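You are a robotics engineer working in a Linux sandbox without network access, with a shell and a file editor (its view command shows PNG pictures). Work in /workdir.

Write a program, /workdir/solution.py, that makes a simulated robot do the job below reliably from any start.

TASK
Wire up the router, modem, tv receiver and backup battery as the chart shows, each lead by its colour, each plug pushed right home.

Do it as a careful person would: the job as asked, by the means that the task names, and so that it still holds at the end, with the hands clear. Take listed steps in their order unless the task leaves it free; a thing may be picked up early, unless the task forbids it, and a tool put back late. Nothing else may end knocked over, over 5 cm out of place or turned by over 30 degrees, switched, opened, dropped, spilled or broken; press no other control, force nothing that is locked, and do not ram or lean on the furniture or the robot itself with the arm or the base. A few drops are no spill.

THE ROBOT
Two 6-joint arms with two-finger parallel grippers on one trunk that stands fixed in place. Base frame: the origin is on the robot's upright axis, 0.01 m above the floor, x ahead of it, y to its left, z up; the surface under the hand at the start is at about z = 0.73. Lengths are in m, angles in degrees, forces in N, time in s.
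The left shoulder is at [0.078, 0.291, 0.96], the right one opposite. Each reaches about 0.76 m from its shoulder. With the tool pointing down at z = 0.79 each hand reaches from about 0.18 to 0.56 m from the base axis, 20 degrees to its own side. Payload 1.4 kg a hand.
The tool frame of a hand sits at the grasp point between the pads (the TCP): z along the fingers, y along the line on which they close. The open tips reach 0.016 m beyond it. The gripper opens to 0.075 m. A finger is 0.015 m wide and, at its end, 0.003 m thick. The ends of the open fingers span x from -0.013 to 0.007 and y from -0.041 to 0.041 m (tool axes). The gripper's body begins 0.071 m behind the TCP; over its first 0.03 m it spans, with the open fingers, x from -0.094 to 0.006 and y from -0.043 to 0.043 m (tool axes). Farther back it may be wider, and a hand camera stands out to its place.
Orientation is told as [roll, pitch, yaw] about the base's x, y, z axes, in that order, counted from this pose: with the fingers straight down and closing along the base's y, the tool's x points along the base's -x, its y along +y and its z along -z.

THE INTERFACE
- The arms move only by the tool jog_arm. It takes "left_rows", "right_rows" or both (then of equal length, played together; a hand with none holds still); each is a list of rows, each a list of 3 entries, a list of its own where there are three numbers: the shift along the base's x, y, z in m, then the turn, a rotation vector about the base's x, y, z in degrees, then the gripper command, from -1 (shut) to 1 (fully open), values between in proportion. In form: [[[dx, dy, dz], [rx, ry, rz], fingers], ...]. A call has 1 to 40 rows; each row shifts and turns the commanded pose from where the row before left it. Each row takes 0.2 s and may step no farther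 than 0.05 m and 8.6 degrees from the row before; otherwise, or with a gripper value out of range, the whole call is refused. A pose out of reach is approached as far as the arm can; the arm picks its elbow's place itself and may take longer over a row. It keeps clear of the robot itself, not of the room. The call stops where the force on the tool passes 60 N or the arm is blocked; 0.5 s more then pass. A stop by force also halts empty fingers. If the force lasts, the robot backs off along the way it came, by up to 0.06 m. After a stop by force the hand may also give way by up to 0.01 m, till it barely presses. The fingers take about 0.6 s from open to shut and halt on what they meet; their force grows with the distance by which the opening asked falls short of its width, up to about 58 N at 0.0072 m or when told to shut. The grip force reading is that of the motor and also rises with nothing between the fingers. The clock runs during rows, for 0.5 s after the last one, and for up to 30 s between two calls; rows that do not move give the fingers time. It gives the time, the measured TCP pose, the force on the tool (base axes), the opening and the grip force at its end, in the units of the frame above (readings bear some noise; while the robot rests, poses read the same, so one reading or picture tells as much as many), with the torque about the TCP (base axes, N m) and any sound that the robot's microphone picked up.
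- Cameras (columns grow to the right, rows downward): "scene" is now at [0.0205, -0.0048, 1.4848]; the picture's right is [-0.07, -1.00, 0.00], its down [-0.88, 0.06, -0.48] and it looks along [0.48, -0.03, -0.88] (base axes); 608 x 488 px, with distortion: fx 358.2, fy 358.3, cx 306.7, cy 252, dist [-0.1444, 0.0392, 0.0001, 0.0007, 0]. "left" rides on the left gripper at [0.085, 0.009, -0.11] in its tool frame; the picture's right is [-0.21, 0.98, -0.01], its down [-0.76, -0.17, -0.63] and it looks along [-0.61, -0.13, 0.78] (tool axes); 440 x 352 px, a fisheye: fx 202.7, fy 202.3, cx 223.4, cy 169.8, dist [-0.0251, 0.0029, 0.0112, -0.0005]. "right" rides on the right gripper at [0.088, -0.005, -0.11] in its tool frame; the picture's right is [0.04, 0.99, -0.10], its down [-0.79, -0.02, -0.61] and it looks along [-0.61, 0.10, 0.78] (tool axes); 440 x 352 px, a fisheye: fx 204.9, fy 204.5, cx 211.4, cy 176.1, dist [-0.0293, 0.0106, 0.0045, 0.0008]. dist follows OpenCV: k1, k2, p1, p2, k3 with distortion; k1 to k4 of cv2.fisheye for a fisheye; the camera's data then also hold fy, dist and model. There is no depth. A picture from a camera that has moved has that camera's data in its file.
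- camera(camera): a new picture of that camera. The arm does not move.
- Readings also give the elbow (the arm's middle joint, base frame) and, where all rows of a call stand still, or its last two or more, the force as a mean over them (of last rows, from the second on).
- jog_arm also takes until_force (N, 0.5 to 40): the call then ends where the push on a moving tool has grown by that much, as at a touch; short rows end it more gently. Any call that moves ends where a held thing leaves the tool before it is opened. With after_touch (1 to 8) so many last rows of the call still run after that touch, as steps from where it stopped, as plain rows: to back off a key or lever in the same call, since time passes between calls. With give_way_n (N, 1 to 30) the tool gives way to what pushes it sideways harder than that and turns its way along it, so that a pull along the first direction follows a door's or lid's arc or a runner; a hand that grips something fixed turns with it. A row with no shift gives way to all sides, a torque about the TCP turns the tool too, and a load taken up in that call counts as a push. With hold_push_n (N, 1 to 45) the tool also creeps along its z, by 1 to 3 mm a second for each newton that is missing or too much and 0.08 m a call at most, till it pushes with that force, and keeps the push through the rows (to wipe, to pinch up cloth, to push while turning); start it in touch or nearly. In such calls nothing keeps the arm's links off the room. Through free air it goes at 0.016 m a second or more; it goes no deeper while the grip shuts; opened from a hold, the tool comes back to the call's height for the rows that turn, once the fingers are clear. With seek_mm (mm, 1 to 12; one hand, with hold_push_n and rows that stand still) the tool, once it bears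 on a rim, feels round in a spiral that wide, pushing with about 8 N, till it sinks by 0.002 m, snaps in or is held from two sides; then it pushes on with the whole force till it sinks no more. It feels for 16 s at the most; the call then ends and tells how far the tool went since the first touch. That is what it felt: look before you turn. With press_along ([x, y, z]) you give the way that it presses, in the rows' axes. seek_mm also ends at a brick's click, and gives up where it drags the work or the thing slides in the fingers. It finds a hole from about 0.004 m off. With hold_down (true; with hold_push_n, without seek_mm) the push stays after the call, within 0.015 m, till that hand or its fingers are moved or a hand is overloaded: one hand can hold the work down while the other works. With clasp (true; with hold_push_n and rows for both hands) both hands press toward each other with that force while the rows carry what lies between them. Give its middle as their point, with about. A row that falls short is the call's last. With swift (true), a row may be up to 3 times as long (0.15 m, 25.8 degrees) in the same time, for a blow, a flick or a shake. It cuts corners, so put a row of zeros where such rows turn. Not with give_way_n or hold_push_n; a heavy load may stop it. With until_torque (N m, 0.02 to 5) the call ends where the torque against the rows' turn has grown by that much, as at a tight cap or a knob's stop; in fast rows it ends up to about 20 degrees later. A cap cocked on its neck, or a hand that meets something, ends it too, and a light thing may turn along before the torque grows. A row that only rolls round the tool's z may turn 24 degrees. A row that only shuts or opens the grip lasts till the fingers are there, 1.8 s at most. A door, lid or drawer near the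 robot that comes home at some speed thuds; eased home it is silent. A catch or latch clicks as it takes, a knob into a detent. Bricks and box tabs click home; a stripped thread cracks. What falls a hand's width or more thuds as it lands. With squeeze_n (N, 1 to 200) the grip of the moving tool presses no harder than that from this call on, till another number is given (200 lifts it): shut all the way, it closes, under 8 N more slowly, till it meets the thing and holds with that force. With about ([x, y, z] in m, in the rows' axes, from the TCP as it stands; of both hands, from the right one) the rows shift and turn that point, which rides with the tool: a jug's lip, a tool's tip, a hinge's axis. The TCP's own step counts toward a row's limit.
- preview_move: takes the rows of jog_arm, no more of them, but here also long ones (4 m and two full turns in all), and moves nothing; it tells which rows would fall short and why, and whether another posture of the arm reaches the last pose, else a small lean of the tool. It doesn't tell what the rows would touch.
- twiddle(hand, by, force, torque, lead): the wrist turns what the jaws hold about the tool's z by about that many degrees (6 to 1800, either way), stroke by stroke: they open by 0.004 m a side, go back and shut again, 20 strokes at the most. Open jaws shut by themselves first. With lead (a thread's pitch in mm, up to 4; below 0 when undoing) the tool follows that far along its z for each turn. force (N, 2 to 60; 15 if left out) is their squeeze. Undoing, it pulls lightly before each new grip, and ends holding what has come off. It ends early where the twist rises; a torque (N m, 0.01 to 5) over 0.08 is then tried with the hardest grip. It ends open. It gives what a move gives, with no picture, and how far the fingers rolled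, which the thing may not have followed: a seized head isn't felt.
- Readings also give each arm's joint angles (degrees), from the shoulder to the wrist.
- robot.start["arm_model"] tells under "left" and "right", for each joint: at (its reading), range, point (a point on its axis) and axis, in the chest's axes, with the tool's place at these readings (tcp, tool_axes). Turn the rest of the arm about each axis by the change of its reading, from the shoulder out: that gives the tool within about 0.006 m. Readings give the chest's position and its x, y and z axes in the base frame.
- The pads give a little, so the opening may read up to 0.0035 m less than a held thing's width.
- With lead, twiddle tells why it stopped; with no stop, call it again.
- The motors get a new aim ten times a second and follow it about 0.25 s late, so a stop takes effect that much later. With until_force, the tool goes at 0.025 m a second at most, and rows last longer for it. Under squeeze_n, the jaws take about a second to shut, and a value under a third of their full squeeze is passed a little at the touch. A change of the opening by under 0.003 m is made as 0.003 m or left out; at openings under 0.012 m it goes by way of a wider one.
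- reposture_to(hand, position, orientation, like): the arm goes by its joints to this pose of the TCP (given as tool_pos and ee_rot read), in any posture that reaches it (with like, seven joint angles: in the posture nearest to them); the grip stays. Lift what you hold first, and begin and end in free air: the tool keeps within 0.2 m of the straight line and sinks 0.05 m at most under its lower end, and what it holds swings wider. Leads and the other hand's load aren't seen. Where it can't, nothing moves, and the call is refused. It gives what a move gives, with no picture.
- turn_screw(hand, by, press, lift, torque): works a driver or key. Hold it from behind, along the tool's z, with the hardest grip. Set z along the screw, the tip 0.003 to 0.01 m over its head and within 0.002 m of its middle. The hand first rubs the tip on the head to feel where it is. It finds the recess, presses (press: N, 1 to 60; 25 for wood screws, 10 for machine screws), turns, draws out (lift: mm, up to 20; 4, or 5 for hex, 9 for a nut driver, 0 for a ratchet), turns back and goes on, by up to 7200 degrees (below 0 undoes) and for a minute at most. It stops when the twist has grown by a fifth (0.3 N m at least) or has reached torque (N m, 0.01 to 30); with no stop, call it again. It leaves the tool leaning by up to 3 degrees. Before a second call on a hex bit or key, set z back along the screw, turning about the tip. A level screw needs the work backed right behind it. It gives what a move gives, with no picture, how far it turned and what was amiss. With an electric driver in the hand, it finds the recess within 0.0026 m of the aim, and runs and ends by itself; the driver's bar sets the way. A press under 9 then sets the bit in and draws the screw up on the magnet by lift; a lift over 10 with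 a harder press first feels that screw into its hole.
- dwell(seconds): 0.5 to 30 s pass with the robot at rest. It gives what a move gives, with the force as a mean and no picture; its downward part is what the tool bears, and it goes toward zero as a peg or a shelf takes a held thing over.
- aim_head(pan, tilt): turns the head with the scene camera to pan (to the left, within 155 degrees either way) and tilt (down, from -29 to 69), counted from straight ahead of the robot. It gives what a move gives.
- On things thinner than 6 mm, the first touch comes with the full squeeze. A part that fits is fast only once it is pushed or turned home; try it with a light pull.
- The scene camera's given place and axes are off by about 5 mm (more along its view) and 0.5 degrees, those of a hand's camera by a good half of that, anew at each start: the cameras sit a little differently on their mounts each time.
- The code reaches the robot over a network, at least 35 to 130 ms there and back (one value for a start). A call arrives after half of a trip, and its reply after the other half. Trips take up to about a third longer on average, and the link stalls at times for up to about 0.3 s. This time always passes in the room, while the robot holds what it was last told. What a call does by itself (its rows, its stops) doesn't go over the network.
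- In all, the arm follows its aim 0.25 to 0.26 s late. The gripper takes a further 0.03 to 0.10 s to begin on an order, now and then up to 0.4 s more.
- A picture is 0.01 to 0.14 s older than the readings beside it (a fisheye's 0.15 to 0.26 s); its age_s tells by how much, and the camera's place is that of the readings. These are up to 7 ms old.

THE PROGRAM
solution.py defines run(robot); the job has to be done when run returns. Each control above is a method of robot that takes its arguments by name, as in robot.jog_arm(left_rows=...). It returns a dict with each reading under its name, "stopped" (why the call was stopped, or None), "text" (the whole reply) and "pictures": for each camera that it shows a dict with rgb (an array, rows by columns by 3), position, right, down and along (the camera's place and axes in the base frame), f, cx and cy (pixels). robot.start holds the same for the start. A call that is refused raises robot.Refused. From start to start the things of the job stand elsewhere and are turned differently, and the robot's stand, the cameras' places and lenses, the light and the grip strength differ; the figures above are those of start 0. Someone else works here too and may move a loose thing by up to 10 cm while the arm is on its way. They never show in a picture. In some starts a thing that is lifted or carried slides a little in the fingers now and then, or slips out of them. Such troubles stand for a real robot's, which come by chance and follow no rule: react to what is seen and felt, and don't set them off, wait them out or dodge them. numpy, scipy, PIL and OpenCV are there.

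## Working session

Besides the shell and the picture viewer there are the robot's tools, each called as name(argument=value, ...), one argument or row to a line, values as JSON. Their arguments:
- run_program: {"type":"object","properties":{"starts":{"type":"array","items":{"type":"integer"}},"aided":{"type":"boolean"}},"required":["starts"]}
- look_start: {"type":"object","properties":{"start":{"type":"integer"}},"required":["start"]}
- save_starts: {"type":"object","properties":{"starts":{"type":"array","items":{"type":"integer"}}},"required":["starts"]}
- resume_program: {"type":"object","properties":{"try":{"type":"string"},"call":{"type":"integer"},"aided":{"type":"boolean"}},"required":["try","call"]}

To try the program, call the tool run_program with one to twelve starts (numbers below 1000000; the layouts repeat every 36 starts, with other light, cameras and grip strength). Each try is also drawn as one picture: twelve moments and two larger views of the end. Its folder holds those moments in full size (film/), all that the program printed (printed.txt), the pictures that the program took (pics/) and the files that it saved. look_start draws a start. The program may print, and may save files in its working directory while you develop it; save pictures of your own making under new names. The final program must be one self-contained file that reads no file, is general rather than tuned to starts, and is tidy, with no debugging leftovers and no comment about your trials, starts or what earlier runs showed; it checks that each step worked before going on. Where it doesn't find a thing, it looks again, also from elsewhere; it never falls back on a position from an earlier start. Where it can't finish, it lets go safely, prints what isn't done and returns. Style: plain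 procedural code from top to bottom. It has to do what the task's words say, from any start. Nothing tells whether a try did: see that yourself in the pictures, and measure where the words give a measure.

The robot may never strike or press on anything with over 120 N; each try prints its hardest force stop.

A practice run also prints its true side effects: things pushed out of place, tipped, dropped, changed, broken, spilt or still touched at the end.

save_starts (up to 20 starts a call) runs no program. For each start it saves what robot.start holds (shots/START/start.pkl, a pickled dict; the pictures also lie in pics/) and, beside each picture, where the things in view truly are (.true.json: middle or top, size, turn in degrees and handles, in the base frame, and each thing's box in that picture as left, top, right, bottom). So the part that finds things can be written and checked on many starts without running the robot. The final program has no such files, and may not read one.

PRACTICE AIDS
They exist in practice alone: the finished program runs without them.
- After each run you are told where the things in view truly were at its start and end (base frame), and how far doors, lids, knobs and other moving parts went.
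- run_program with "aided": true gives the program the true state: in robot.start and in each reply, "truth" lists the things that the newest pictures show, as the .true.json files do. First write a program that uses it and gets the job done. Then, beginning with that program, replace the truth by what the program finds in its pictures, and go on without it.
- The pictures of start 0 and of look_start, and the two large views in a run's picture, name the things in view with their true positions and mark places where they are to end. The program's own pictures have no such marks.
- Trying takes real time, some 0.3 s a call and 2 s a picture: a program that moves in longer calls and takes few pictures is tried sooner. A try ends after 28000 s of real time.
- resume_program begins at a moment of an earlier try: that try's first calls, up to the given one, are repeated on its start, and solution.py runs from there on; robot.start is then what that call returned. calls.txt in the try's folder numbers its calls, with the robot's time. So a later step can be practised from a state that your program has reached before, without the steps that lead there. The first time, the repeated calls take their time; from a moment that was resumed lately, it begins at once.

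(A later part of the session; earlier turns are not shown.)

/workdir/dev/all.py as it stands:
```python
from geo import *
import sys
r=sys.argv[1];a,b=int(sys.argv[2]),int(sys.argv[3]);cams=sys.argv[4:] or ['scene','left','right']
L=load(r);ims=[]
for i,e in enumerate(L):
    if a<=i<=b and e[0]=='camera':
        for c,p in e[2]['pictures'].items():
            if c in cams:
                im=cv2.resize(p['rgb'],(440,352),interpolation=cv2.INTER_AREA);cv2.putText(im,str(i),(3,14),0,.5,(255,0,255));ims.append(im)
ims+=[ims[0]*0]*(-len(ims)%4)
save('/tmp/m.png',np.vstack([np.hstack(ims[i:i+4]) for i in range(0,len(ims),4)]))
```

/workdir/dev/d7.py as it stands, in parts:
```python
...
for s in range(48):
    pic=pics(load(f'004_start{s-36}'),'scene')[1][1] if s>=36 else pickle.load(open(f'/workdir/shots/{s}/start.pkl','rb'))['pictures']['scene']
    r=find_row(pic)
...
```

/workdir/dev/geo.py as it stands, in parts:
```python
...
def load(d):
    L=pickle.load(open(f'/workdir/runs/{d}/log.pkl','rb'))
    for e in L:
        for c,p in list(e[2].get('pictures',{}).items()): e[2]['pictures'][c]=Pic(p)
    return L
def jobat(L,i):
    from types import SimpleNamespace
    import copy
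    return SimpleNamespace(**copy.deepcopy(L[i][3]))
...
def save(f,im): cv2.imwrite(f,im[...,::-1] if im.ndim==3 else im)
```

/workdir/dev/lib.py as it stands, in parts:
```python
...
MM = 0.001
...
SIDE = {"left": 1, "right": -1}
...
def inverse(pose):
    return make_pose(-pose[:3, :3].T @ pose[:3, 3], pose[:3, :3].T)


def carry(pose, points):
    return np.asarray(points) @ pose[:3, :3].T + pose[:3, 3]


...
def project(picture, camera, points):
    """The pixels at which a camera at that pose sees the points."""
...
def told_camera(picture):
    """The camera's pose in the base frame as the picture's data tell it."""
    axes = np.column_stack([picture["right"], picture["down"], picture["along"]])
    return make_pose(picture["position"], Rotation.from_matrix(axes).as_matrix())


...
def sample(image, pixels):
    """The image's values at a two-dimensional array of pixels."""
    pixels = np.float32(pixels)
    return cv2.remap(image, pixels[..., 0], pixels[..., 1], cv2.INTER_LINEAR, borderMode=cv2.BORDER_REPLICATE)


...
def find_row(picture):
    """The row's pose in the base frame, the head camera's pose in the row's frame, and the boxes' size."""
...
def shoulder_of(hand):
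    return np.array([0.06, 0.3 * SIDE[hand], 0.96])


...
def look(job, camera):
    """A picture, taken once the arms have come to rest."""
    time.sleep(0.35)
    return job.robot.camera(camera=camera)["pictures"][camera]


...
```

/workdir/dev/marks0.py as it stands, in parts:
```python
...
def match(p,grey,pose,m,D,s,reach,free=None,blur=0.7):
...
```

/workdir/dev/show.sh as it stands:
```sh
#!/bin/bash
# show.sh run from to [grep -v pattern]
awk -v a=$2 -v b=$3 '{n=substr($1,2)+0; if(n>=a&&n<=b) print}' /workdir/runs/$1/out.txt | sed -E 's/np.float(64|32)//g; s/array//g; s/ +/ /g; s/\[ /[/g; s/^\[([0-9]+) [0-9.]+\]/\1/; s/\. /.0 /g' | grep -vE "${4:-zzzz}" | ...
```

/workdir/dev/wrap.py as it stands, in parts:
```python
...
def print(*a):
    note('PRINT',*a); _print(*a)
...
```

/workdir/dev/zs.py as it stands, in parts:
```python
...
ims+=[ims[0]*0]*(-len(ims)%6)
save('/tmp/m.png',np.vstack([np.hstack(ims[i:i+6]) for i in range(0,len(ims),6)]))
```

```bash
cd /workdir/dev; export OMP_NUM_THREADS=1; cat > far2.py <<'E'
from lib import *
from geo import *
ims=[]
for s in (1,5,6,10,12,13,15,17,21,24,30,32,34,20,28):
    p=pickle.load(open(f'/workdir/shots/{s}/start.pkl','rb'))['pictures']['scene']
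    row,cam,size=find_row(p)
    xs=np.arange(0.36,-0.28,-0.0024);ys=np.arange(0.64,-0.64,-0.0024)
    g=np.stack(np.meshgrid(xs,ys,[0.003],indexing='ij'),-1)[:,:,0]
    im=np.uint8(sample(np.float32(p['rgb']),project(p,cam,g))).copy()
    for h in SIDE:
        sh=carry(inverse(row),shoulder_of(h))
        for r in (0.53,0.575): cv2.circle(im,(int((0.64-sh[1])/0.0024),int((0.36-sh[0])/0.0024)),int(r/0.0024),(255,0,255),1)
    cv2.putText(im,str(s),(3,14),0,.5,(255,255,255));ims.append(im)
save('/tmp/m.png',np.vstack([np.hstack(ims[i:i+3]) for i in range(0,len(ims),3)]))
E
rm -f /tmp/m.png; python3 far2.py
```

```text
Traceback (most recent call last):
  File "/workdir/dev/far2.py", line 6, in <module>
    row,cam,size=find_row(p)
    ^^^^^^^^^^^^
TypeError: cannot unpack non-iterable NoneType object
```

View /tmp/m.png

```text
The path /tmp/m.png does not exist. Please provide a valid path.
```

```bash
cd /workdir/dev; export OMP_NUM_THREADS=1; cat > far2.py <<'E'
from lib import *
from geo import *
ims=[]
for s in (1,5,6,10,12,13,15,17,21,24,30,32,34,20,28):
    p=pickle.load(open(f'/workdir/shots/{s}/start.pkl','rb'))['pictures']['scene']
    cam=told_camera(p)
    xs=np.arange(0.84,0.2,-0.0028);ys=np.arange(0.72,-0.72,-0.0028)
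    g=np.stack(np.meshgrid(xs,ys,[0.745],indexing='ij'),-1)[:,:,0]
    im=np.uint8(sample(np.float32(p['rgb']),project(p,cam,g))).copy()
    for h in SIDE:
        sh=shoulder_of(h)
        for r in (0.53,0.575): cv2.circle(im,(int((0.72-sh[1])/0.0028),int((0.84-sh[0])/0.0028)),int(r/0.0028),(255,0,255),1)
    cv2.putText(im,str(s),(3,14),0,.5,(255,255,255));ims.append(im)
save('/tmp/m.png',np.vstack([np.hstack(ims[i:i+3]) for i in range(0,len(ims),3)]))
E
rm -f /tmp/m.png; python3 far2.py
```

```text
(no output)
```

View /tmp/m.png

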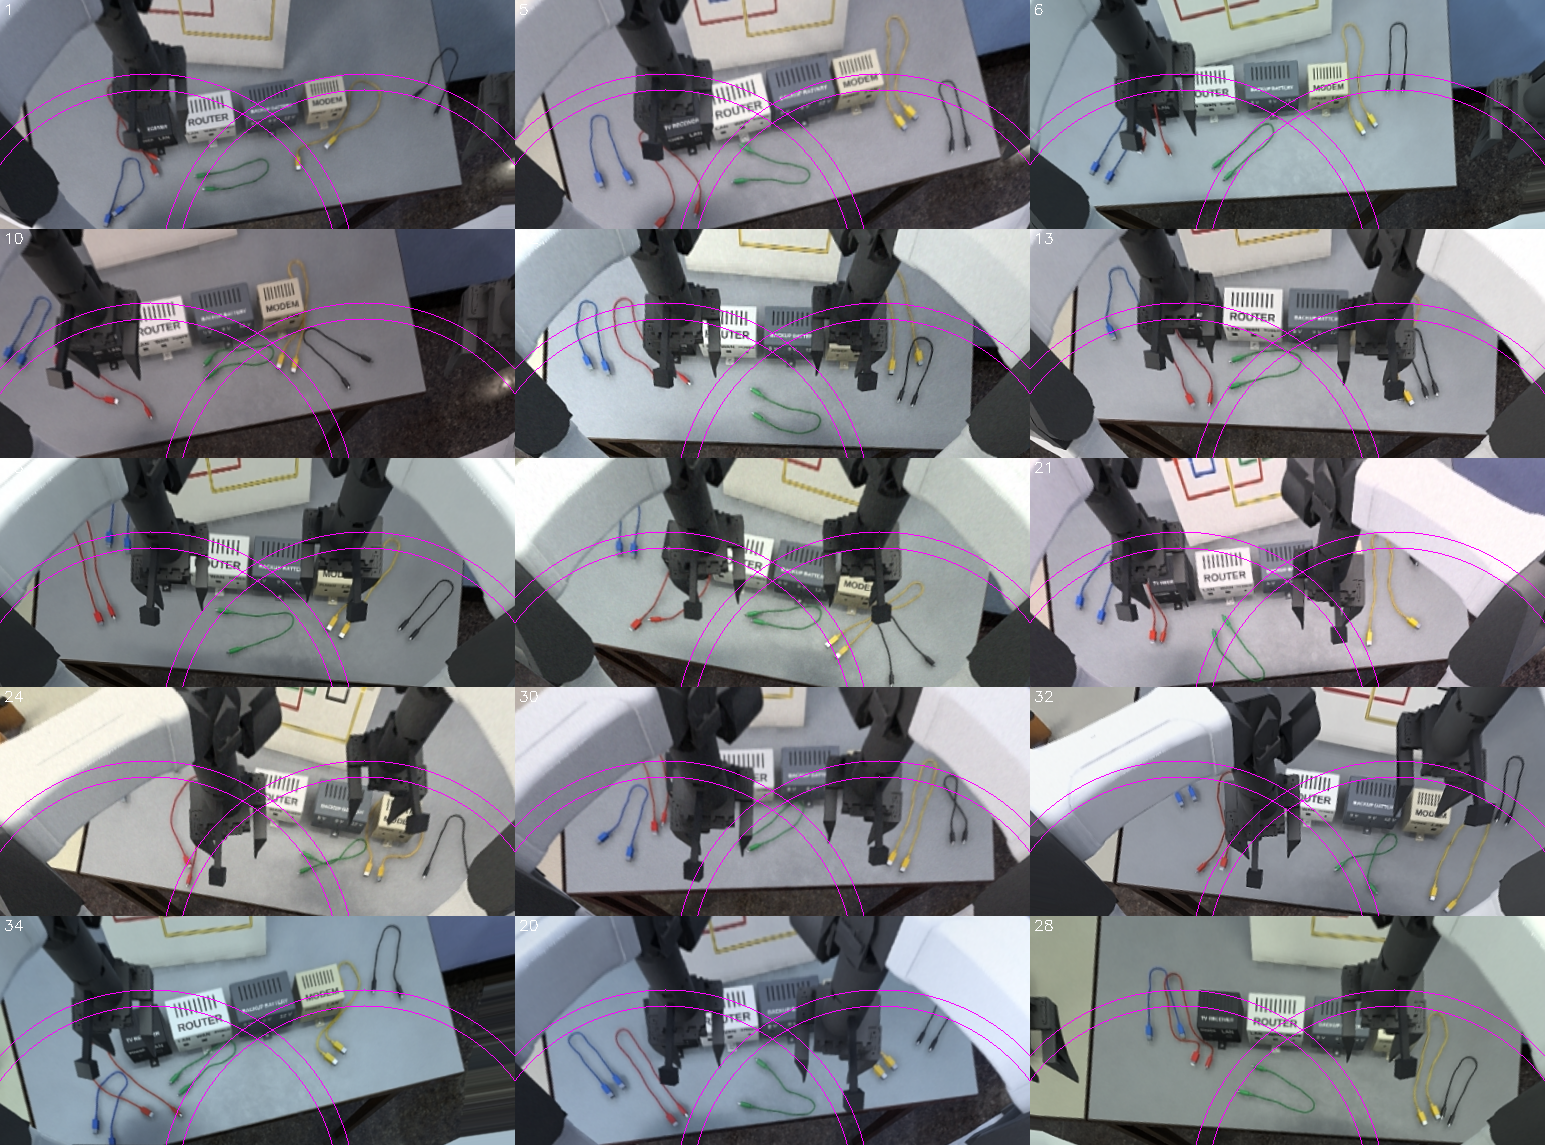

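```bash
cd /workdir/dev; export OMP_NUM_THREADS=1; cat > lf.py <<'E'
from lib import *
from geo import *
import glob,re
A=[]
for d in sorted(glob.glob('/workdir/runs/0[34]*/out.txt')):
    r=d.split('/')[-2]
    if r[:3] not in('030','037','042'): continue
    L=load(r)
    for ln in open(d):
        m=re.match(r'\[(\d+) [\d.]+\] +shut',ln)
        if not m: continue
        i=int(m[1]);h='left' if 'left_rows' in L[i][1] else 'right'
        A.append(((L[i+1][2][h+'_tool_pos'][2]-L[i][2][h+'_tool_pos'][2])/MM,r,i,L[i+1][2][h+'_grip_width'],L[i+1][2][h+'_ft_force'],str(L[i+1][2]['stopped'])[:50]))
A.sort();print(len(A),np.percentile([a[0] for a in A],[5,25,50,75]))
for a in A[:9]: print(round(a[0],1),*a[1:])
E
python3 lf.py; cat ins.py | head -40; python3 ins.py 042_start51 042_start52 042_start53 042_start54 | cut -c1-260
```

```text
308 [16.5 21.  23.5 25.4]
7.2 042_start51 388 0.0029 [3.7, 0.9, -4.5] None
7.5 030_start42 194 0.0 [4.7, 0.9, -4.2] None
7.9 030_start42 207 0.0027 [1.4, -0.6, -3.4] None
11.1 042_start51 401 0.0023 [-2.1, -1.2, -2.3] None
13.2 030_start42 220 0.0007 [9.9, 1.3, -4.4] None
14.0 042_start51 184 0.0025 [11.3, 4.1, -4.4] None
14.2 037_start48 179 0.0032 [4.7, -0.1, -3.6] None
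14.2 042_start53 422 0.0032 [-0.3, 0.0, -2.9] None
14.4 030_start42 425 0.0 [13.8, 0.6, -3.1] None
import sys,re
for r in sys.argv[1:]:
    cur=None;col='';sh='';fl='';print(r)
    for l in open(f'/workdir/runs/{r}/out.txt'):
        if not l.startswith('['): continue
        i=l[1:].split()[0];t=l.split(']',1)[1];v=[[round(float(x)) for x in g.split()[:3]] for g in re.findall(r'\[([-0-9. e+]+)\]',t)]
        w=t.split()
        if w[0]=='NEXT': col=w[1]
        if w[0]=='shut:': sh=f'w{w[2]} a{w[4]}'
        if w[0]=='sight':
            if cur is None: cur=f'{i} {col} {sh} t{w[-1]}';p=''
            cur+=p+' |';n=0;p=''
        if cur is None: continue
        if w[0]=='light': cur+=f' L{v[0]}';last=v[0]
        if w[0]=='feel': n+=1;last=v[0]
        if w[0]=='STOPPED': cur+=' STOP'
        if w[0]=='push':
            if n: cur+=f' f{n}{last}';n=0
            p=f' P{w[1]},{w[2]},{w[3]}{v[0]}'
        if w[0]=='rest': cur+=f'{p} R{v[0]}';p=''
        if w[0] in('IN','lay','AGAIN'): print((cur+p+' '+w[0]+' '+(w[1] if w[0]!='lay' else '')).replace(', ',','));cur=None
042_start51
43 green w11.9 a11.9 t91 | L[4,0,0] P24,0,0[13,-3,-2] R[13,0,-2] IN True
73 green w11.9 a7.6 t91 | L[4,0,0] P15,3,0[13,-3,-4] R[12,1,-2] IN True
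124 yellow w14.3 a10.8 t85 | L[12,-2,3] P22,7,2[26,-5,-7] R[24,0,-6] IN True
163 yellow w14.3 a12.8 t91 | L[7,-1,1] P15,1,0[18,-1,-2] R[20,0,-2] IN True
214 red w16.5 a13.9 t84 | L[11,-1,3] P30,10,0[11,6,-7] R[9,-2,-6] IN False
242 red w16.5 a13.9 t91 | AGAIN BACKUP
271 red w12.2 a13.3 t91 | L[3,0,-1] P18,-2,0[10,-2,-1] R[12,-2,0] IN True
469 blue w14.3 a14.2 t90 | L[8,-2,2] P15,0,0[20,1,-2] R[21,0,-1] IN True
492 blue w14.4 a11.9 t91 | L[4,1,0] P18,-3,0[4,0,-1] | L[4,0,-2] P18,-3,0[4,1,-4] | L[5,1,3] P18,-3,0[4,1,0] | L[5,1,0] lay 
571 blue w14.3 a9.1 t91 | L[8,0,3] P20,0,0[20,4,-1] R[20,-1,-1] IN True
042_start52
69 green w11.9 a11.2 t92 | L[7,1,1] P18,1,0[17,6,-1] R[14,-1,-1] IN True
138 green w11.9 a11.4 t91 | L[3,1,0] P23,-1,-2[12,5,1] R[10,0,0] IN True
182 yellow w14.1 a11.2 t91 | L[5,-1,0] P15,1,0[17,1,-2] R[17,3,-1] IN True
216 yellow w14.1 a9.0 t91 | L[5,0,1] P18,-3,0[5,1,0] | L[7,0,-1] P18,-3,0[6,2,-3] | L[6,-1,4] P18,-3,0[6,1,2] | L[6,1,1] f30[7,5,0] P10,0,0[18,5,-1] R[18,2,-1] IN True
325 red w16.4 a9.5 t91 | L[3,2,0] P15,0,0[11,5,-1] R[11,0,0] IN True
348 red w11.9 a11.7 t91 | L[3,0,0] P23,-2,-2[9,-2,0] R[11,0,0] IN True
409 black w11.9 a10.4 t91 | L[5,1,1] P20,3,0[12,0,-4] R[13,2,-1] IN True
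448 black w11.9 a9.3 t89 | L[2,0,-1] P18,0,0[10,-1,-2] R[10,1,-1] IN True
489 blue w14.2 a10.6 t91 | L[6,0,1] P20,1,0[16,1,-1] R[18,0,0] IN True
516 blue w14.1 a11.0 t91 | L[7,2,1] P10,-1,0[18,3,0] R[18,2,0] IN True
042_start53
70 green w12.0 a13.6 t91 | L[6,0,2] P15,1,0[16,-3,-2] R[14,1,-2] IN True
94 green w12.0 a11.5 t91 | L[6,0,0] P15,1,0[15,2,-2] R[15,-2,-1] IN True
145 red w12.0 a12.3 t91 | L[5,1,0] P15,1,0[14,-3,-2] R[15,-1,-1] IN True
170 red w16.2 a13.9 t86 | L[8,0,3] STOP P24,-1,0[17,5,-3] R[18,0,-1] IN True
218 yellow w14.0 a12.7 t91 | L[7,1,2] P15,2,0[20,-1,-3] R[20,2,-2] IN True
243 yellow w14.0 a11.1 t90 | L[7,-1,-1] P10,0,0[20,-3,-2] R[18,0,-1] IN True
293 black w12.0 a12.5 t91 | L[4,-1,1] P15,2,0[14,-3,-2] R[14,0,-2] IN True
342 black w12.0 a14.3 t92 | L[10,3,5] P30,10,0[10,-8,-5] R[10,-4,-4] IN False
368 black w12.0 a14.3 t86 | AGAIN MODEM
386 black w12.0 a12.9 t86 | L[-2,0,-2] P13,-4,0[6,-2,-1] R[6,0,-1] IN True
440 blue w14.4 a13.1 t94 | L[7,0,2] P18,1,0[18,1,-4] R[20,0,-3] IN True
513 blue w14.0 a12.6 t80 | L[14,-1,5] STOP STOP P30,10,0[13,0,-12] R[13,-2,-9] IN False
538 blue w14.0 a12.6 t90 | AGAIN ROUTER
565 blue w14.4 a12.0 t80 | L[15,-2,6] P30,10,0[13,0,-9] R[14,-4,-8] IN False
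592 blue w14.4 a12.0 t90 | AGAIN ROUTER
607 blue w14.0 a11.1 t80 | L[14,0,6] STOP STOP STOP P30,6,0[22,0,-6] R[22,0,-7] IN True
042_start54
69 green w11.9 a9.4 t91 | L[6,0,1] P15,-1,0[14,3,0] R[14,-2,0] IN True
93 green w11.9 a11.7 t91 | L[4,-2,-1] P15,0,0[12,-3,-1] R[12,0,0] IN True
146 red w16.3 a10.8 t91 | L[5,1,0] P15,1,0[13,4,-2] R[13,0,-1] IN True
289 yellow w14.5 a8.8 t91 | L[7,-1,-1] P10,0,0[18,-2,-1] R[18,-1,-1] IN True
310 yellow w14.5 a10.0 t91 | L[7,0,1] P10,0,0[21,-3,-1] R[20,0,-1] IN True
361 black w11.9 a11.7 t91 | L[4,-1,-1] P15,1,0[12,-2,-1] R[12,2,-1] IN True
385 black w11.9 a13.7 t84 | L[7,1,1] P18,-3,0[7,-1,1] | L[8,1,-1] P18,-3,0[8,-1,-2] | L[8,0,5] P18,-3,0[8,-2,4] | L[8,0,2] f20[11,-3,-1] P18,-3,0[17,-5,0] R[17,-2,0] IN True
490 blue w14.5 a12.1 t91 | L[6,-1,1] P18,-3,0[6,2,0] | L[6,-1,-1] P18,-3,0[6,3,-3] | L[6,1,4] P18,-3,0[5,-2,3] | L[6,1,2] f4[9,3,0] P15,0,0[19,5,-1] R[20,2,0] IN True
561 blue w14.5 a12.3 t84 | L[10,-1,5] P24,4,0[22,2,-4] R[23,-2,-4] IN True
606 red w3.8 a2.5 t92 | AGAIN BACKUP
640 red w12.6 a7.2 t89 | L[-1,0,4] P17,0,-3[8,-3,3] R[8,-1,4] IN True
```

```bash
cd /workdir/dev; export OMP_NUM_THREADS=1; for r in 042_start53 042_start51 042_start54; do grep -E 'down:|shut:|sight' /workdir/runs/$r/out.txt | awk '{k=$3; if(k=="down:"){d=$1" fl"$5" t"$NF} else if(k=="shut:"){s=d" shut a"$7" t"$NF; n=0} else if(n++==0 && ($NF<88||$NF>93)) print s" sight t"$NF}'; done; W=150 ./show.sh 042_start53 599 633 'feel'; rm -f /tmp/m.png; python3 all.py 042_start53 557 610 left
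```

```text
[166 fl-0.7 t82 shut a13.9 t85 sight t86
[382 fl-1.5 t86 shut a12.9 t86 sight t86
[436 fl-1.8 t94 shut a13.1 t94 sight t94
[509 fl-0.6 t79 shut a12.6 t79 sight t80
[561 fl-0.8 t79 shut a12.0 t80 sight t80
[603 fl-0.6 t79 shut a11.1 t80 sight t80
[120 fl0.6 t84 shut a10.8 t84 sight t85
[210 fl-0.0 t81 shut a13.9 t82 sight t84
[381 fl0.5 t84 shut a13.7 t84 sight t84
[557 fl-0.3 t83 shut a12.3 t83 sight t84
599 NEXT blue network [-96.0 120.] -14 0.81 L 72 to ROUTER LAN 0
599 grip ('left', 'FINAL')
601 see network [-89.3 114.0 ] -12 score 0.9 crowd 0.02
603 down: floor -0.6 miss [0.59 0.21 0.03] F[4.2 -1.1 -8.7] w24.8 T[0.398, 0.144, 0.75] -115.0 79
604 shut: width 14.0 ahead 11.1 z -0.6 F[3.9 -0.9 -8.2] w13.3 T[0.397, 0.142, 0.749] -113.0 80
607 sight [0.3 2.05 -0.15 -0.03 0.03 0.31] nose [-13.08 -5.59 6.57] F[2.4 -0.0 -4.4] w13.3 T[0.446, 0.149, 0.779] -102.0 80
611 touch [5.3 0.0 0.6]
612 light [14.0 -0.5 6.3]
613 push 10 -7 0 [14.7 0.7 4.1 -0.2 -5.9 -0.2] 12 F[9.2 0.4 0.2] w13.3 T[0.475, 0.149, 0.773] -101.0 86
614 push 15 -3 0 [19.5 1.1 0.6 0.0 -4.5 -0.1] 16 F[10.8 -0.1 2.9] w13.3 T[0.48, 0.147, 0.772] -101.0 84
615 push 18 0 0 [19.0 1.4 -1.7 -0.0 -0.5 0.3] 22 F[16.4 -0.0 1.1] w13.3 T[0.48, 0.147, 0.772] -101.0 83
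616 push 20 5 0 [18.2 1.5 -5.7 0.1 5.0 -0.1] 24 F[17.3 0.3 -0.1] w13.3 T[0.48, 0.147, 0.772] -101.0 83
617 push 21 9 0 [17.4 1.6 -8.0 0.4 8.8 0.1] 24 F[17.4 -0.2 -0.7] w13.3 T[0.48, 0.147, 0.772] -101.0 83
618 push 22 7 2 [18.3 1.7 -7.2 0.2 7.6 1.3] 27 F[19.1 -0.4 0.4] w13.3 T[0.48, 0.146, 0.772] -100.0 84
619 push 23 6 -2 [20.1 1.0 -7.0 0.1 6.3 -1.7] 27 F[18.6 0.3 1.4] w13.3 T[0.482, 0.147, 0.771] -103.0 86
620 push 24 4 0 [23.2 1.5 -6.1 0.0 3.9 0.1] 26 F[18.3 -0.0 1.9] w13.3 T[0.485, 0.146, 0.77] -101.0 88
621 push 25 8 0 [21.5 1.6 -8.1 0.1 6.5 0.3] 22 F[15.8 0.4 0.5] w13.3 T[0.484, 0.146, 0.771] -101.0 87
622 STOPPED left stopped in row 1 (left hand): the force on the tool passed its limit at 60 N (the readings are from after the stop); the commanded po
622 push 25 11 0 [21.3 -0.4 -7.1 -0.1 8.8 0.1] 0 F[0.0 0.0 0.] w13.3 T[0.484, 0.146, 0.771] -101.0 87
623 push 26 13 0 [18.3 1.5 -10.3 0.1 12.1 0.4] 23 F[16.0 0.4 0.1] w13.3 T[0.484, 0.146, 0.771] -101.0 87
624 STOPPED left stopped in row 1 (left hand): the arm was blocked (hand on something outside); the commanded pose is now the measured one {}
624 push 27 11 2 [19.2 -0.6 -8.0 -0.2 11.5 0.3] 0 F[0.0 0.0 0.] w13.3 T[0.484, 0.146, 0.771] -101.0 87
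625 push 28 9 -2 [19.9 1.6 -8.8 0.0 9.3 -0.3] 27 F[18.1 0.7 1.7] w13.3 T[0.485, 0.146, 0.77] -101.0 90
626 heard snap
626 STOPPED left stopped in row 1 (left hand): the arm was blocked (hand on something outside); the commanded pose is now the measured one {}
626 push 30 6 0 [21.8 -0.5 -6.4 -0.2 6.7 0.0 ] 0 F[0.0 0.0 0.] w13.3 T[0.486, 0.146, 0.769] -101.0 92
628 rest [21.9 -0.2 -6.6] F[-0.1 0.1 0.6] w13.3 T[0.486, 0.146, 0.769] -101.0 92
628 IN True ROUTER LAN blue network left off [7.7 -0.2 -6.6]
```

View /tmp/m.png

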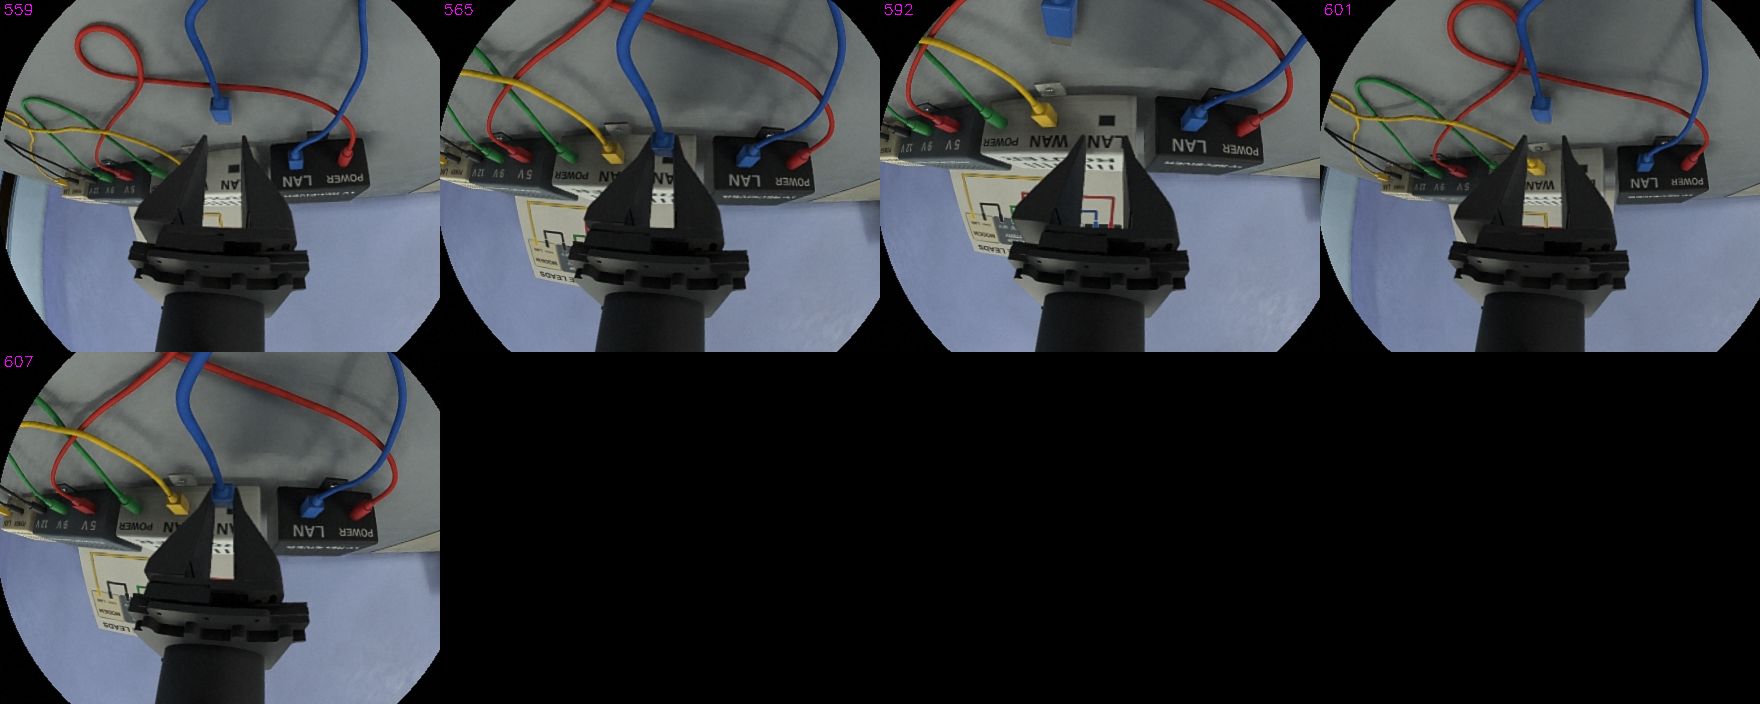

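```bash
cd /workdir/dev; export OMP_NUM_THREADS=1; cat > tl.py <<'E'
import glob,re,numpy as np
np.set_printoptions(precision=1,suppress=True,linewidth=200)
A=[]
for d in sorted(glob.glob('/workdir/runs/0[234]*/out.txt')):
    r=d.split('/')[-2]
    if r[:3] not in('025','030','037','042'): continue
    c=None
    for l in open(d):
        if not l.startswith('['): continue
        i=l[1:].split()[0];t=l.split(']',1)[1];v=[[float(x) for x in g.split()] for g in re.findall(r'\[([-0-9. e+]+)\]',t)];w=t.split()
        if w[0]=='NEXT': c=dict(r=r[:3]+'_'+r[-2:]+':'+i,head=np.array(v[0]),L=[],n=0,hs=float(t.split(' L ')[0].split()[-1]))
        if c is None: continue
        if w[0]=='see':
            c['hand']=np.array(v[0]);c['h']=np.radians(float(t.split(']')[1].split()[0]));c['k']=w[1];c['sc']=float(t.split('score')[1].split()[0])
        if w[0]=='down:': c['fl']=float(w[2])
        if w[0]=='sight' and 't' not in c:
            try: c['t']=float(w[-1])
            except: c['t']=0
        if w[0]=='light': c['L'].append(v[0])
        if w[0]=='rest' and 'R' not in c: c['R']=v[0]
        if w[0] in('IN','lay') and c['L']:
            c['ok']=w[1]=='True';c['d']=(c['hand']-c['head'])@[np.cos(c['h']),np.sin(c['h'])];A.append(c);c=None
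N={'round':9.5,'network':14,'flat':10}
ok=[c for c in A if c['ok'] and 'R' in c]
x=sorted((round(c['R'][0]-c['L'][-1][0]-N[c['k']],1),c['r'],c['t'],c['L'][-1][0]) for c in ok);print(len(A),len(ok),x[:7],np.median([a[0] for a in x]))
for lo,hi in((0,82),(82,86),(86,89),(89,93),(93,200)):
    B=[c for c in A if lo<=c['t']<hi]
    M=np.array([[c['d'],c['d']-1.5*np.clip(c['fl'],-6,3),c['fl'],c['L'][0][0],c['L'][0][2],c['sc']*100,c['hs']*100] for c in B])
    print(lo,hi,len(B),'ok',sum(c['ok'] for c in B),'first',sum(c['ok'] and len(c['L'])==1 for c in B),M.mean(0),M.std(0))
for c in A:
    if c['L'][0][0]>=9.5 or c['t']<86 or len(c['L'])>1 or not c['ok']: print(c['r'],c['k'][:3],c['t'],'d',round(c['d']-1.5*np.clip(c['fl'],-6,3)),np.round(c['L'][0]),len(c['L']),c['ok'],np.round(c.get('R',0)))
E
python3 tl.py
```

```text
168 159 [(-6.1, '042_53:599', 80.0, 14.0), (-4.1, '025_42:124', 91.0, 0.6), (-4.0, '025_37:123', 91.0, 5.6), (-3.9, '037_46:130', 91.0, 7.2), (-3.7, '025_37:96', 90.0, 5.5), (-3.6, '037_48:188', 91.0, 4.7), (-3.5, '025_37:34', 92.0, 1.3)] -1.7
0 82 3 ok 1 first 1 [ 7.1  8.1 -0.7 14.1  5.8 89.3 80.3] [0.6 0.6 0.1 0.5 0.5 0.5 1.7]
82 86 6 ok 5 first 4 [ 4.   3.9  0.   9.1  2.4 86.8 78.2] [3.5 3.2 0.5 2.1 1.9 7.6 5.5]
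86 89 7 ok 7 first 7 [ 1.   1.6 -0.4  5.9  1.  87.9 76. ] [4.3 3.9 0.8 3.4 1.9 5.1 9.3]
89 93 146 ok 141 first 136 [ 1.5  1.1  0.3  5.2  0.4 87.1 78.1] [3.2 2.6 1.1 2.4 1.5 6.3 5.1]
93 200 6 ok 5 first 4 [ 4.7  4.1  0.4  6.5  1.2 80.  78.5] [3.6 2.9 1.5 1.6 1.3 7.  1.4]
025_36:338 rou 85.0 d 0 [ 6. -0. -1.] 1 True [14.  0.  0.]
025_37:157 rou 91.0 d -1 [-1. -1. -5.] 2 True [10.  2. -3.]
030_37:364 rou 96.0 d 8 [ 5. -1.  1.] 3 False 0
030_37:432 rou 96.0 d 6 [ 5.  1. -0.] 2 True [13. -2. -4.]
030_42:332 net 91.0 d -1 [ 4.  1. -1.] 3 True [16.  2. -1.]
037_45:34 rou 91.0 d -5 [ 2.  2. -0.] 1 False [17. -0. -9.]
037_47:295 rou 90.0 d 5 [-1. -2. -0.] 1 False [ 9. -9.  0.]
037_47:508 net 90.0 d -1 [4. 0. 0.] 2 True [16.  2. -0.]
037_48:403 net 85.0 d 3 [9. 1. 4.] 1 True [21.  1.  1.]
037_49:281 rou 90.0 d 2 [18.  2.  8.] 1 False [28. -2.  1.]
042_50:149 net 91.0 d 10 [10. -1.  3.] 1 True [22. -1. -1.]
042_51:115 net 85.0 d 7 [12. -2.  3.] 1 True [24. -0. -6.]
042_51:205 fla 84.0 d 8 [11. -1.  3.] 1 False [ 9. -2. -6.]
042_51:484 net 91.0 d 1 [4. 1. 0.] 4 False 0
042_52:201 net 91.0 d 0 [ 5. -0.  1.] 4 True [18.  2. -1.]
042_53:332 rou 92.0 d 3 [10.  3.  5.] 1 False [10. -4. -4.]
042_53:505 net 80.0 d 7 [14. -1.  5.] 1 False [13. -2. -9.]
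042_53:557 net 80.0 d 8 [15. -2.  6.] 1 False [14. -4. -8.]
042_53:599 net 80.0 d 9 [14. -0.  6.] 1 True [22. -0. -7.]
042_54:377 rou 84.0 d 5 [7. 1. 1.] 4 True [17. -2.  0.]
042_54:478 net 91.0 d 5 [ 6. -1.  1.] 4 True [20.  2. -0.]
042_54:553 net 84.0 d 0 [10. -1.  5.] 1 True [23. -2. -4.]
```

```bash
cd /workdir/dev; export OMP_NUM_THREADS=1; python3 - <<'E'
import glob,re
W={'round':12,'network':14.2,'flat':16};n=0
for d in sorted(glob.glob('/workdir/runs/0[1234]*/out.txt')):
    r=d.split('/')[-2];k=None
    for l in open(d):
        if not l.startswith('['): continue
        i=l[1:].split()[0];w=l.split(']',1)[1].split()
        if not w: continue
        if w[0]=='see': k=w[1];sc=l.split('score')[1].split()[0] if 'score' in l else ''
        if w[0]=='shut:' and k in W:
            n+=1
            if abs(float(w[2])-W[k])>1.1 and r>'018': print(r[:3]+'_'+r[-2:],i,k,sc,w[2],w[-1],end=' | ')
print(n)
E
W=150 ./show.sh 042_start51 288 381 'down:|laid'; rm -f /tmp/m.png; python3 all.py 042_start51 314 378 left
```

```text
018_38 266 network 0.87 12.1 89 | 018_38 278 network 0.87 12.1 89 | 018_38 290 network 0.87 12.1 85 | 018_38 302 network 0.86 12.1 84 | 018_38 314 network 0.87 12.1 84 | 018_38 332 round 0.78 0.9 90 | 018_39 113 network 0.82 18.2 90 | 018_39 124 network 0.87 18.7 75 | 018_39 136 network 0.87 12.1 90 | 018_39 158 network 0.8 12.1 90 | 018_39 203 flat 0.89 19.1 90 | 018_39 261 flat 0.87 10.3 92 | 018_39 409 round 0.71 0.9 90 | 018_41 482 round 0.92 10.0 90 | 018_41 518 flat 0.61 0.9 68 | 018_41 532 flat 0.61 0.9 68 | 018_41 555 network 0.92 12.1 101 | 018_41 607 network 0.84 12.1 87 | 025_42 308 network 0.81 18.2 74 | 025_42 333 network 0.8 12.1 83 | 025_42 346 network 0.76 12.1 91 | 025_42 361 network 0.73 12.1 90 | 025_42 373 network 0.75 12.1 90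 | 030_42 498 round 0.62 4.2 90 | 030_44 194 network 0.72 11.9 90 | 032_42 7 network 0.76 12.1 85 | 032_42 19 network 0.78 12.1 90 | 032_42 31 network 0.83 12.1 87 | 033_42 7 network 0.79 12.1 84 | 033_42 19 network 0.73 12.1 90 | 034_42 19 network 0.75 12.1 88 | 034_42 34 network 0.82 12.1 90 | 037_45 355 network 0.84 12.1 90 | 037_47 413 round 0.67 4.8 90 | 037_47 464 round 0.54 3.0 90 | 037_48 219 network 0.5 2.8 90 | 042_51 198 flat 0.88 18.9 85 | 042_54 672 flat 0.73 10.4 91 | 396
288 NEXT red flat [22.0 316.] 38 0.67 L 58 to BACKUP BATTERY 5 V 0
288 grip ('left', (0, 15, 0.11, (4.2)))
290 see lead [-73.7 265.5] 26 score 1.0 crowd 0.36
293 shut: width 4.1 ahead 5.2 z -1.4 F[1.0 0.3 -5.6] w3.4 T[0.478, 0.282, 0.765] 81.0 91
294 lay at [-170.0 0.] from 38 to -20 cost 1.6
295 STOPPED left stopped in row 22 (left hand): the arm was blocked; the commanded pose is now the measured one {}
300 NEXT red flat [14.0 336.] 65 0.8 L 113 to BACKUP BATTERY 5 V 1
300 grip ('left', (0, 15, 0.0, (0.4)))
302 see flat [11.7 333.8] 65 score 0.92 crowd 0.0
307 shut: width 16.3 ahead 7.5 z -3.3 F[2.1 -0.2 -5.4] w16.0 T[0.507, 0.351, 0.742] 152.0 90
308 lay at [-78.0 150.] from 65 to -30 cost 2.1
314 NEXT red flat [-48.0 140.] -45 0.79 L 53 to BACKUP BATTERY 5 V 2
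314 grip ('left', 'FINAL')
316 see flat [-43.5 131.0 ] -12 score 0.72 crowd 0.19
316 grip ('left', (0, 33, 0.0, (1.7)))
318 see flat [-40.5 137.0 ] -47 score 0.73 crowd 0.2
318 grip ('left', (0, 33, 0.0, (1.7)))
320 see flat [-43.5 134.8] -20 score 0.81 crowd 0.1
323 NEXT red flat [-48.0 140.] -45 0.78 L 53 to BACKUP BATTERY 5 V 3
323 grip ('left', 'FINAL')
325 see flat [-43.5 131.0 ] -12 score 0.72 crowd 0.17
325 grip ('left', (0, 15, 0.03, (1.9)))
327 see lead [-82.6 150.2] -27 score 0.63 crowd 0.26
331 shut: width 3.3 ahead 4.0 z -0.5 F[1.3 -0.3 -6.5] w2.5 T[0.436, 0.152, 0.746] 60.0 70
332 lay at [-124.0 200.] from -12 to -70 cost 1.7
338 NEXT red flat [-102.0 156.] -79 0.79 L 108 to BACKUP BATTERY 5 V 4
338 HAUL False ('left', 0.23, ((0.3470586910657407), ([-0.15, 0.53, 0.0 ]), (1.5707963267948966)))
340 see lead [-202.0 318.1] -36 score 0.96 crowd 0.03
343 shut: width 3.7 ahead 3.7 z 0.4 F[4.6 -1.7 -15.6] w2.9 T[0.477, 0.281, 0.766] 88.0 90
351 NEXT red flat [-36.0 204.] -82 0.78 L 99 to BACKUP BATTERY 5 V 5
351 grip ('left', (0, 15, 0.1, (7.6)))
353 see lead [-49.8 302.4] -110 score 0.0 crowd 0.0
356 NEXT red flat [-34.0 204.] -78 0.78 L 99 to BACKUP BATTERY 5 V 6
356 grip ('left', (3, -18, 0.03, (3.1)))
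358 see lead [-49.1 231.8] -60 score 0.68 crowd 0.25
372 NEXT red flat [-36.0 202.] -74 0.76 L 107 to BACKUP BATTERY 5 V 7
372 grip ('left', 'FINAL')
374 see flat [-36.8 188.5] -39 score 0.64 crowd 0.28
374 grip ('left', (0, 33, 0.0, (3.2)))
376 see flat [-29.3 193.8] -74 score 0.72 crowd 0.26
376 grip ('left', (0, 33, 0.0, (3.2)))
378 see flat [-35.3 191.5] -47 score 0.74 crowd 0.09
381 TURN blue [102.0 378.] -180 ('left', -3, 42, 110)
```

View /tmp/m.png

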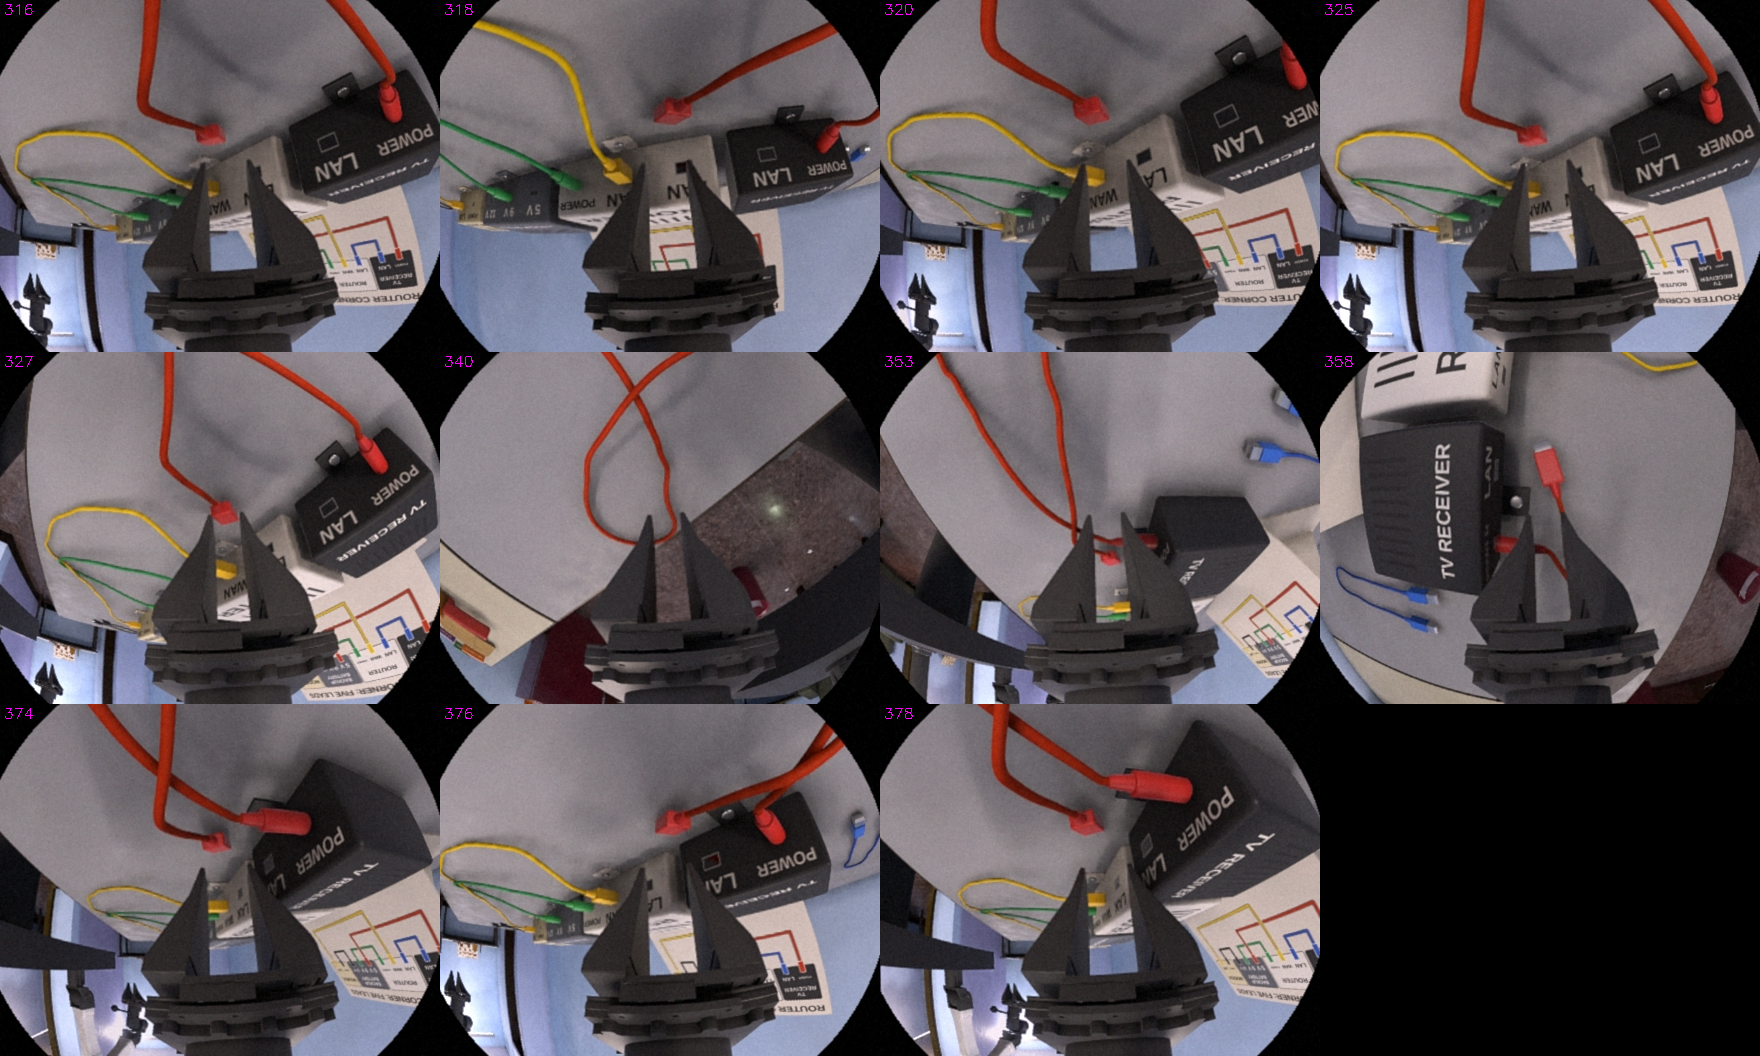

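```bash
cd /workdir/dev; export OMP_NUM_THREADS=1; cat > rd.py <<'E'
from lib import *
from geo import *
import glob,re,sys
ims=[]
def tv(L,i,txt):
    job=jobat(L,i);p=L[i][2]['pictures']['scene']
    xs=np.arange(0.08,-0.28,-0.0024);ys=np.arange(0.52,-0.2,-0.0024)
    g=np.stack(np.meshgrid(xs,ys,[0.003],indexing='ij'),-1)[:,:,0]
    im=np.uint8(sample(np.float32(p['rgb']),project(p,job.head,g))).copy();cv2.putText(im,txt,(3,12),0,.42,(255,0,255));return im
for d in sorted(glob.glob('/workdir/runs/0*/out.txt')):
    r=d.split('/')[-2]
    if r[:3] not in sys.argv[1:]: continue
    seq=[];first=None;last=None;nxt=None
    for l in open(d):
        if not l.startswith('['): continue
        i=int(l[1:].split()[0]);w=l.split(']',1)[1].split()
        if w[0] in('NEXT','TURN'):
            if first and nxt is None: nxt=i
            if w[1]=='red': seq.append(w[0][0].lower());last=i
        if w[0]=='IN' and 'red' in w and w[1]=='True':
            seq[-1]=w[w.index('red')+1][0].upper()
            if first is None: first=last
    if first and nxt:
        L=load(r);ims+=[tv(L,first,r[:3]+'_'+r[-2:]+' '+''.join(seq)),tv(L,nxt,str(nxt))]
ims+=[ims[0]*0]*(-len(ims)%6)
save('/tmp/m.png',np.vstack([np.hstack(ims[i:i+6]) for i in range(0,len(ims),6)]))
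E
rm -f /tmp/m.png; python3 rd.py 025 030 037 042
```

```text
(no output)
```

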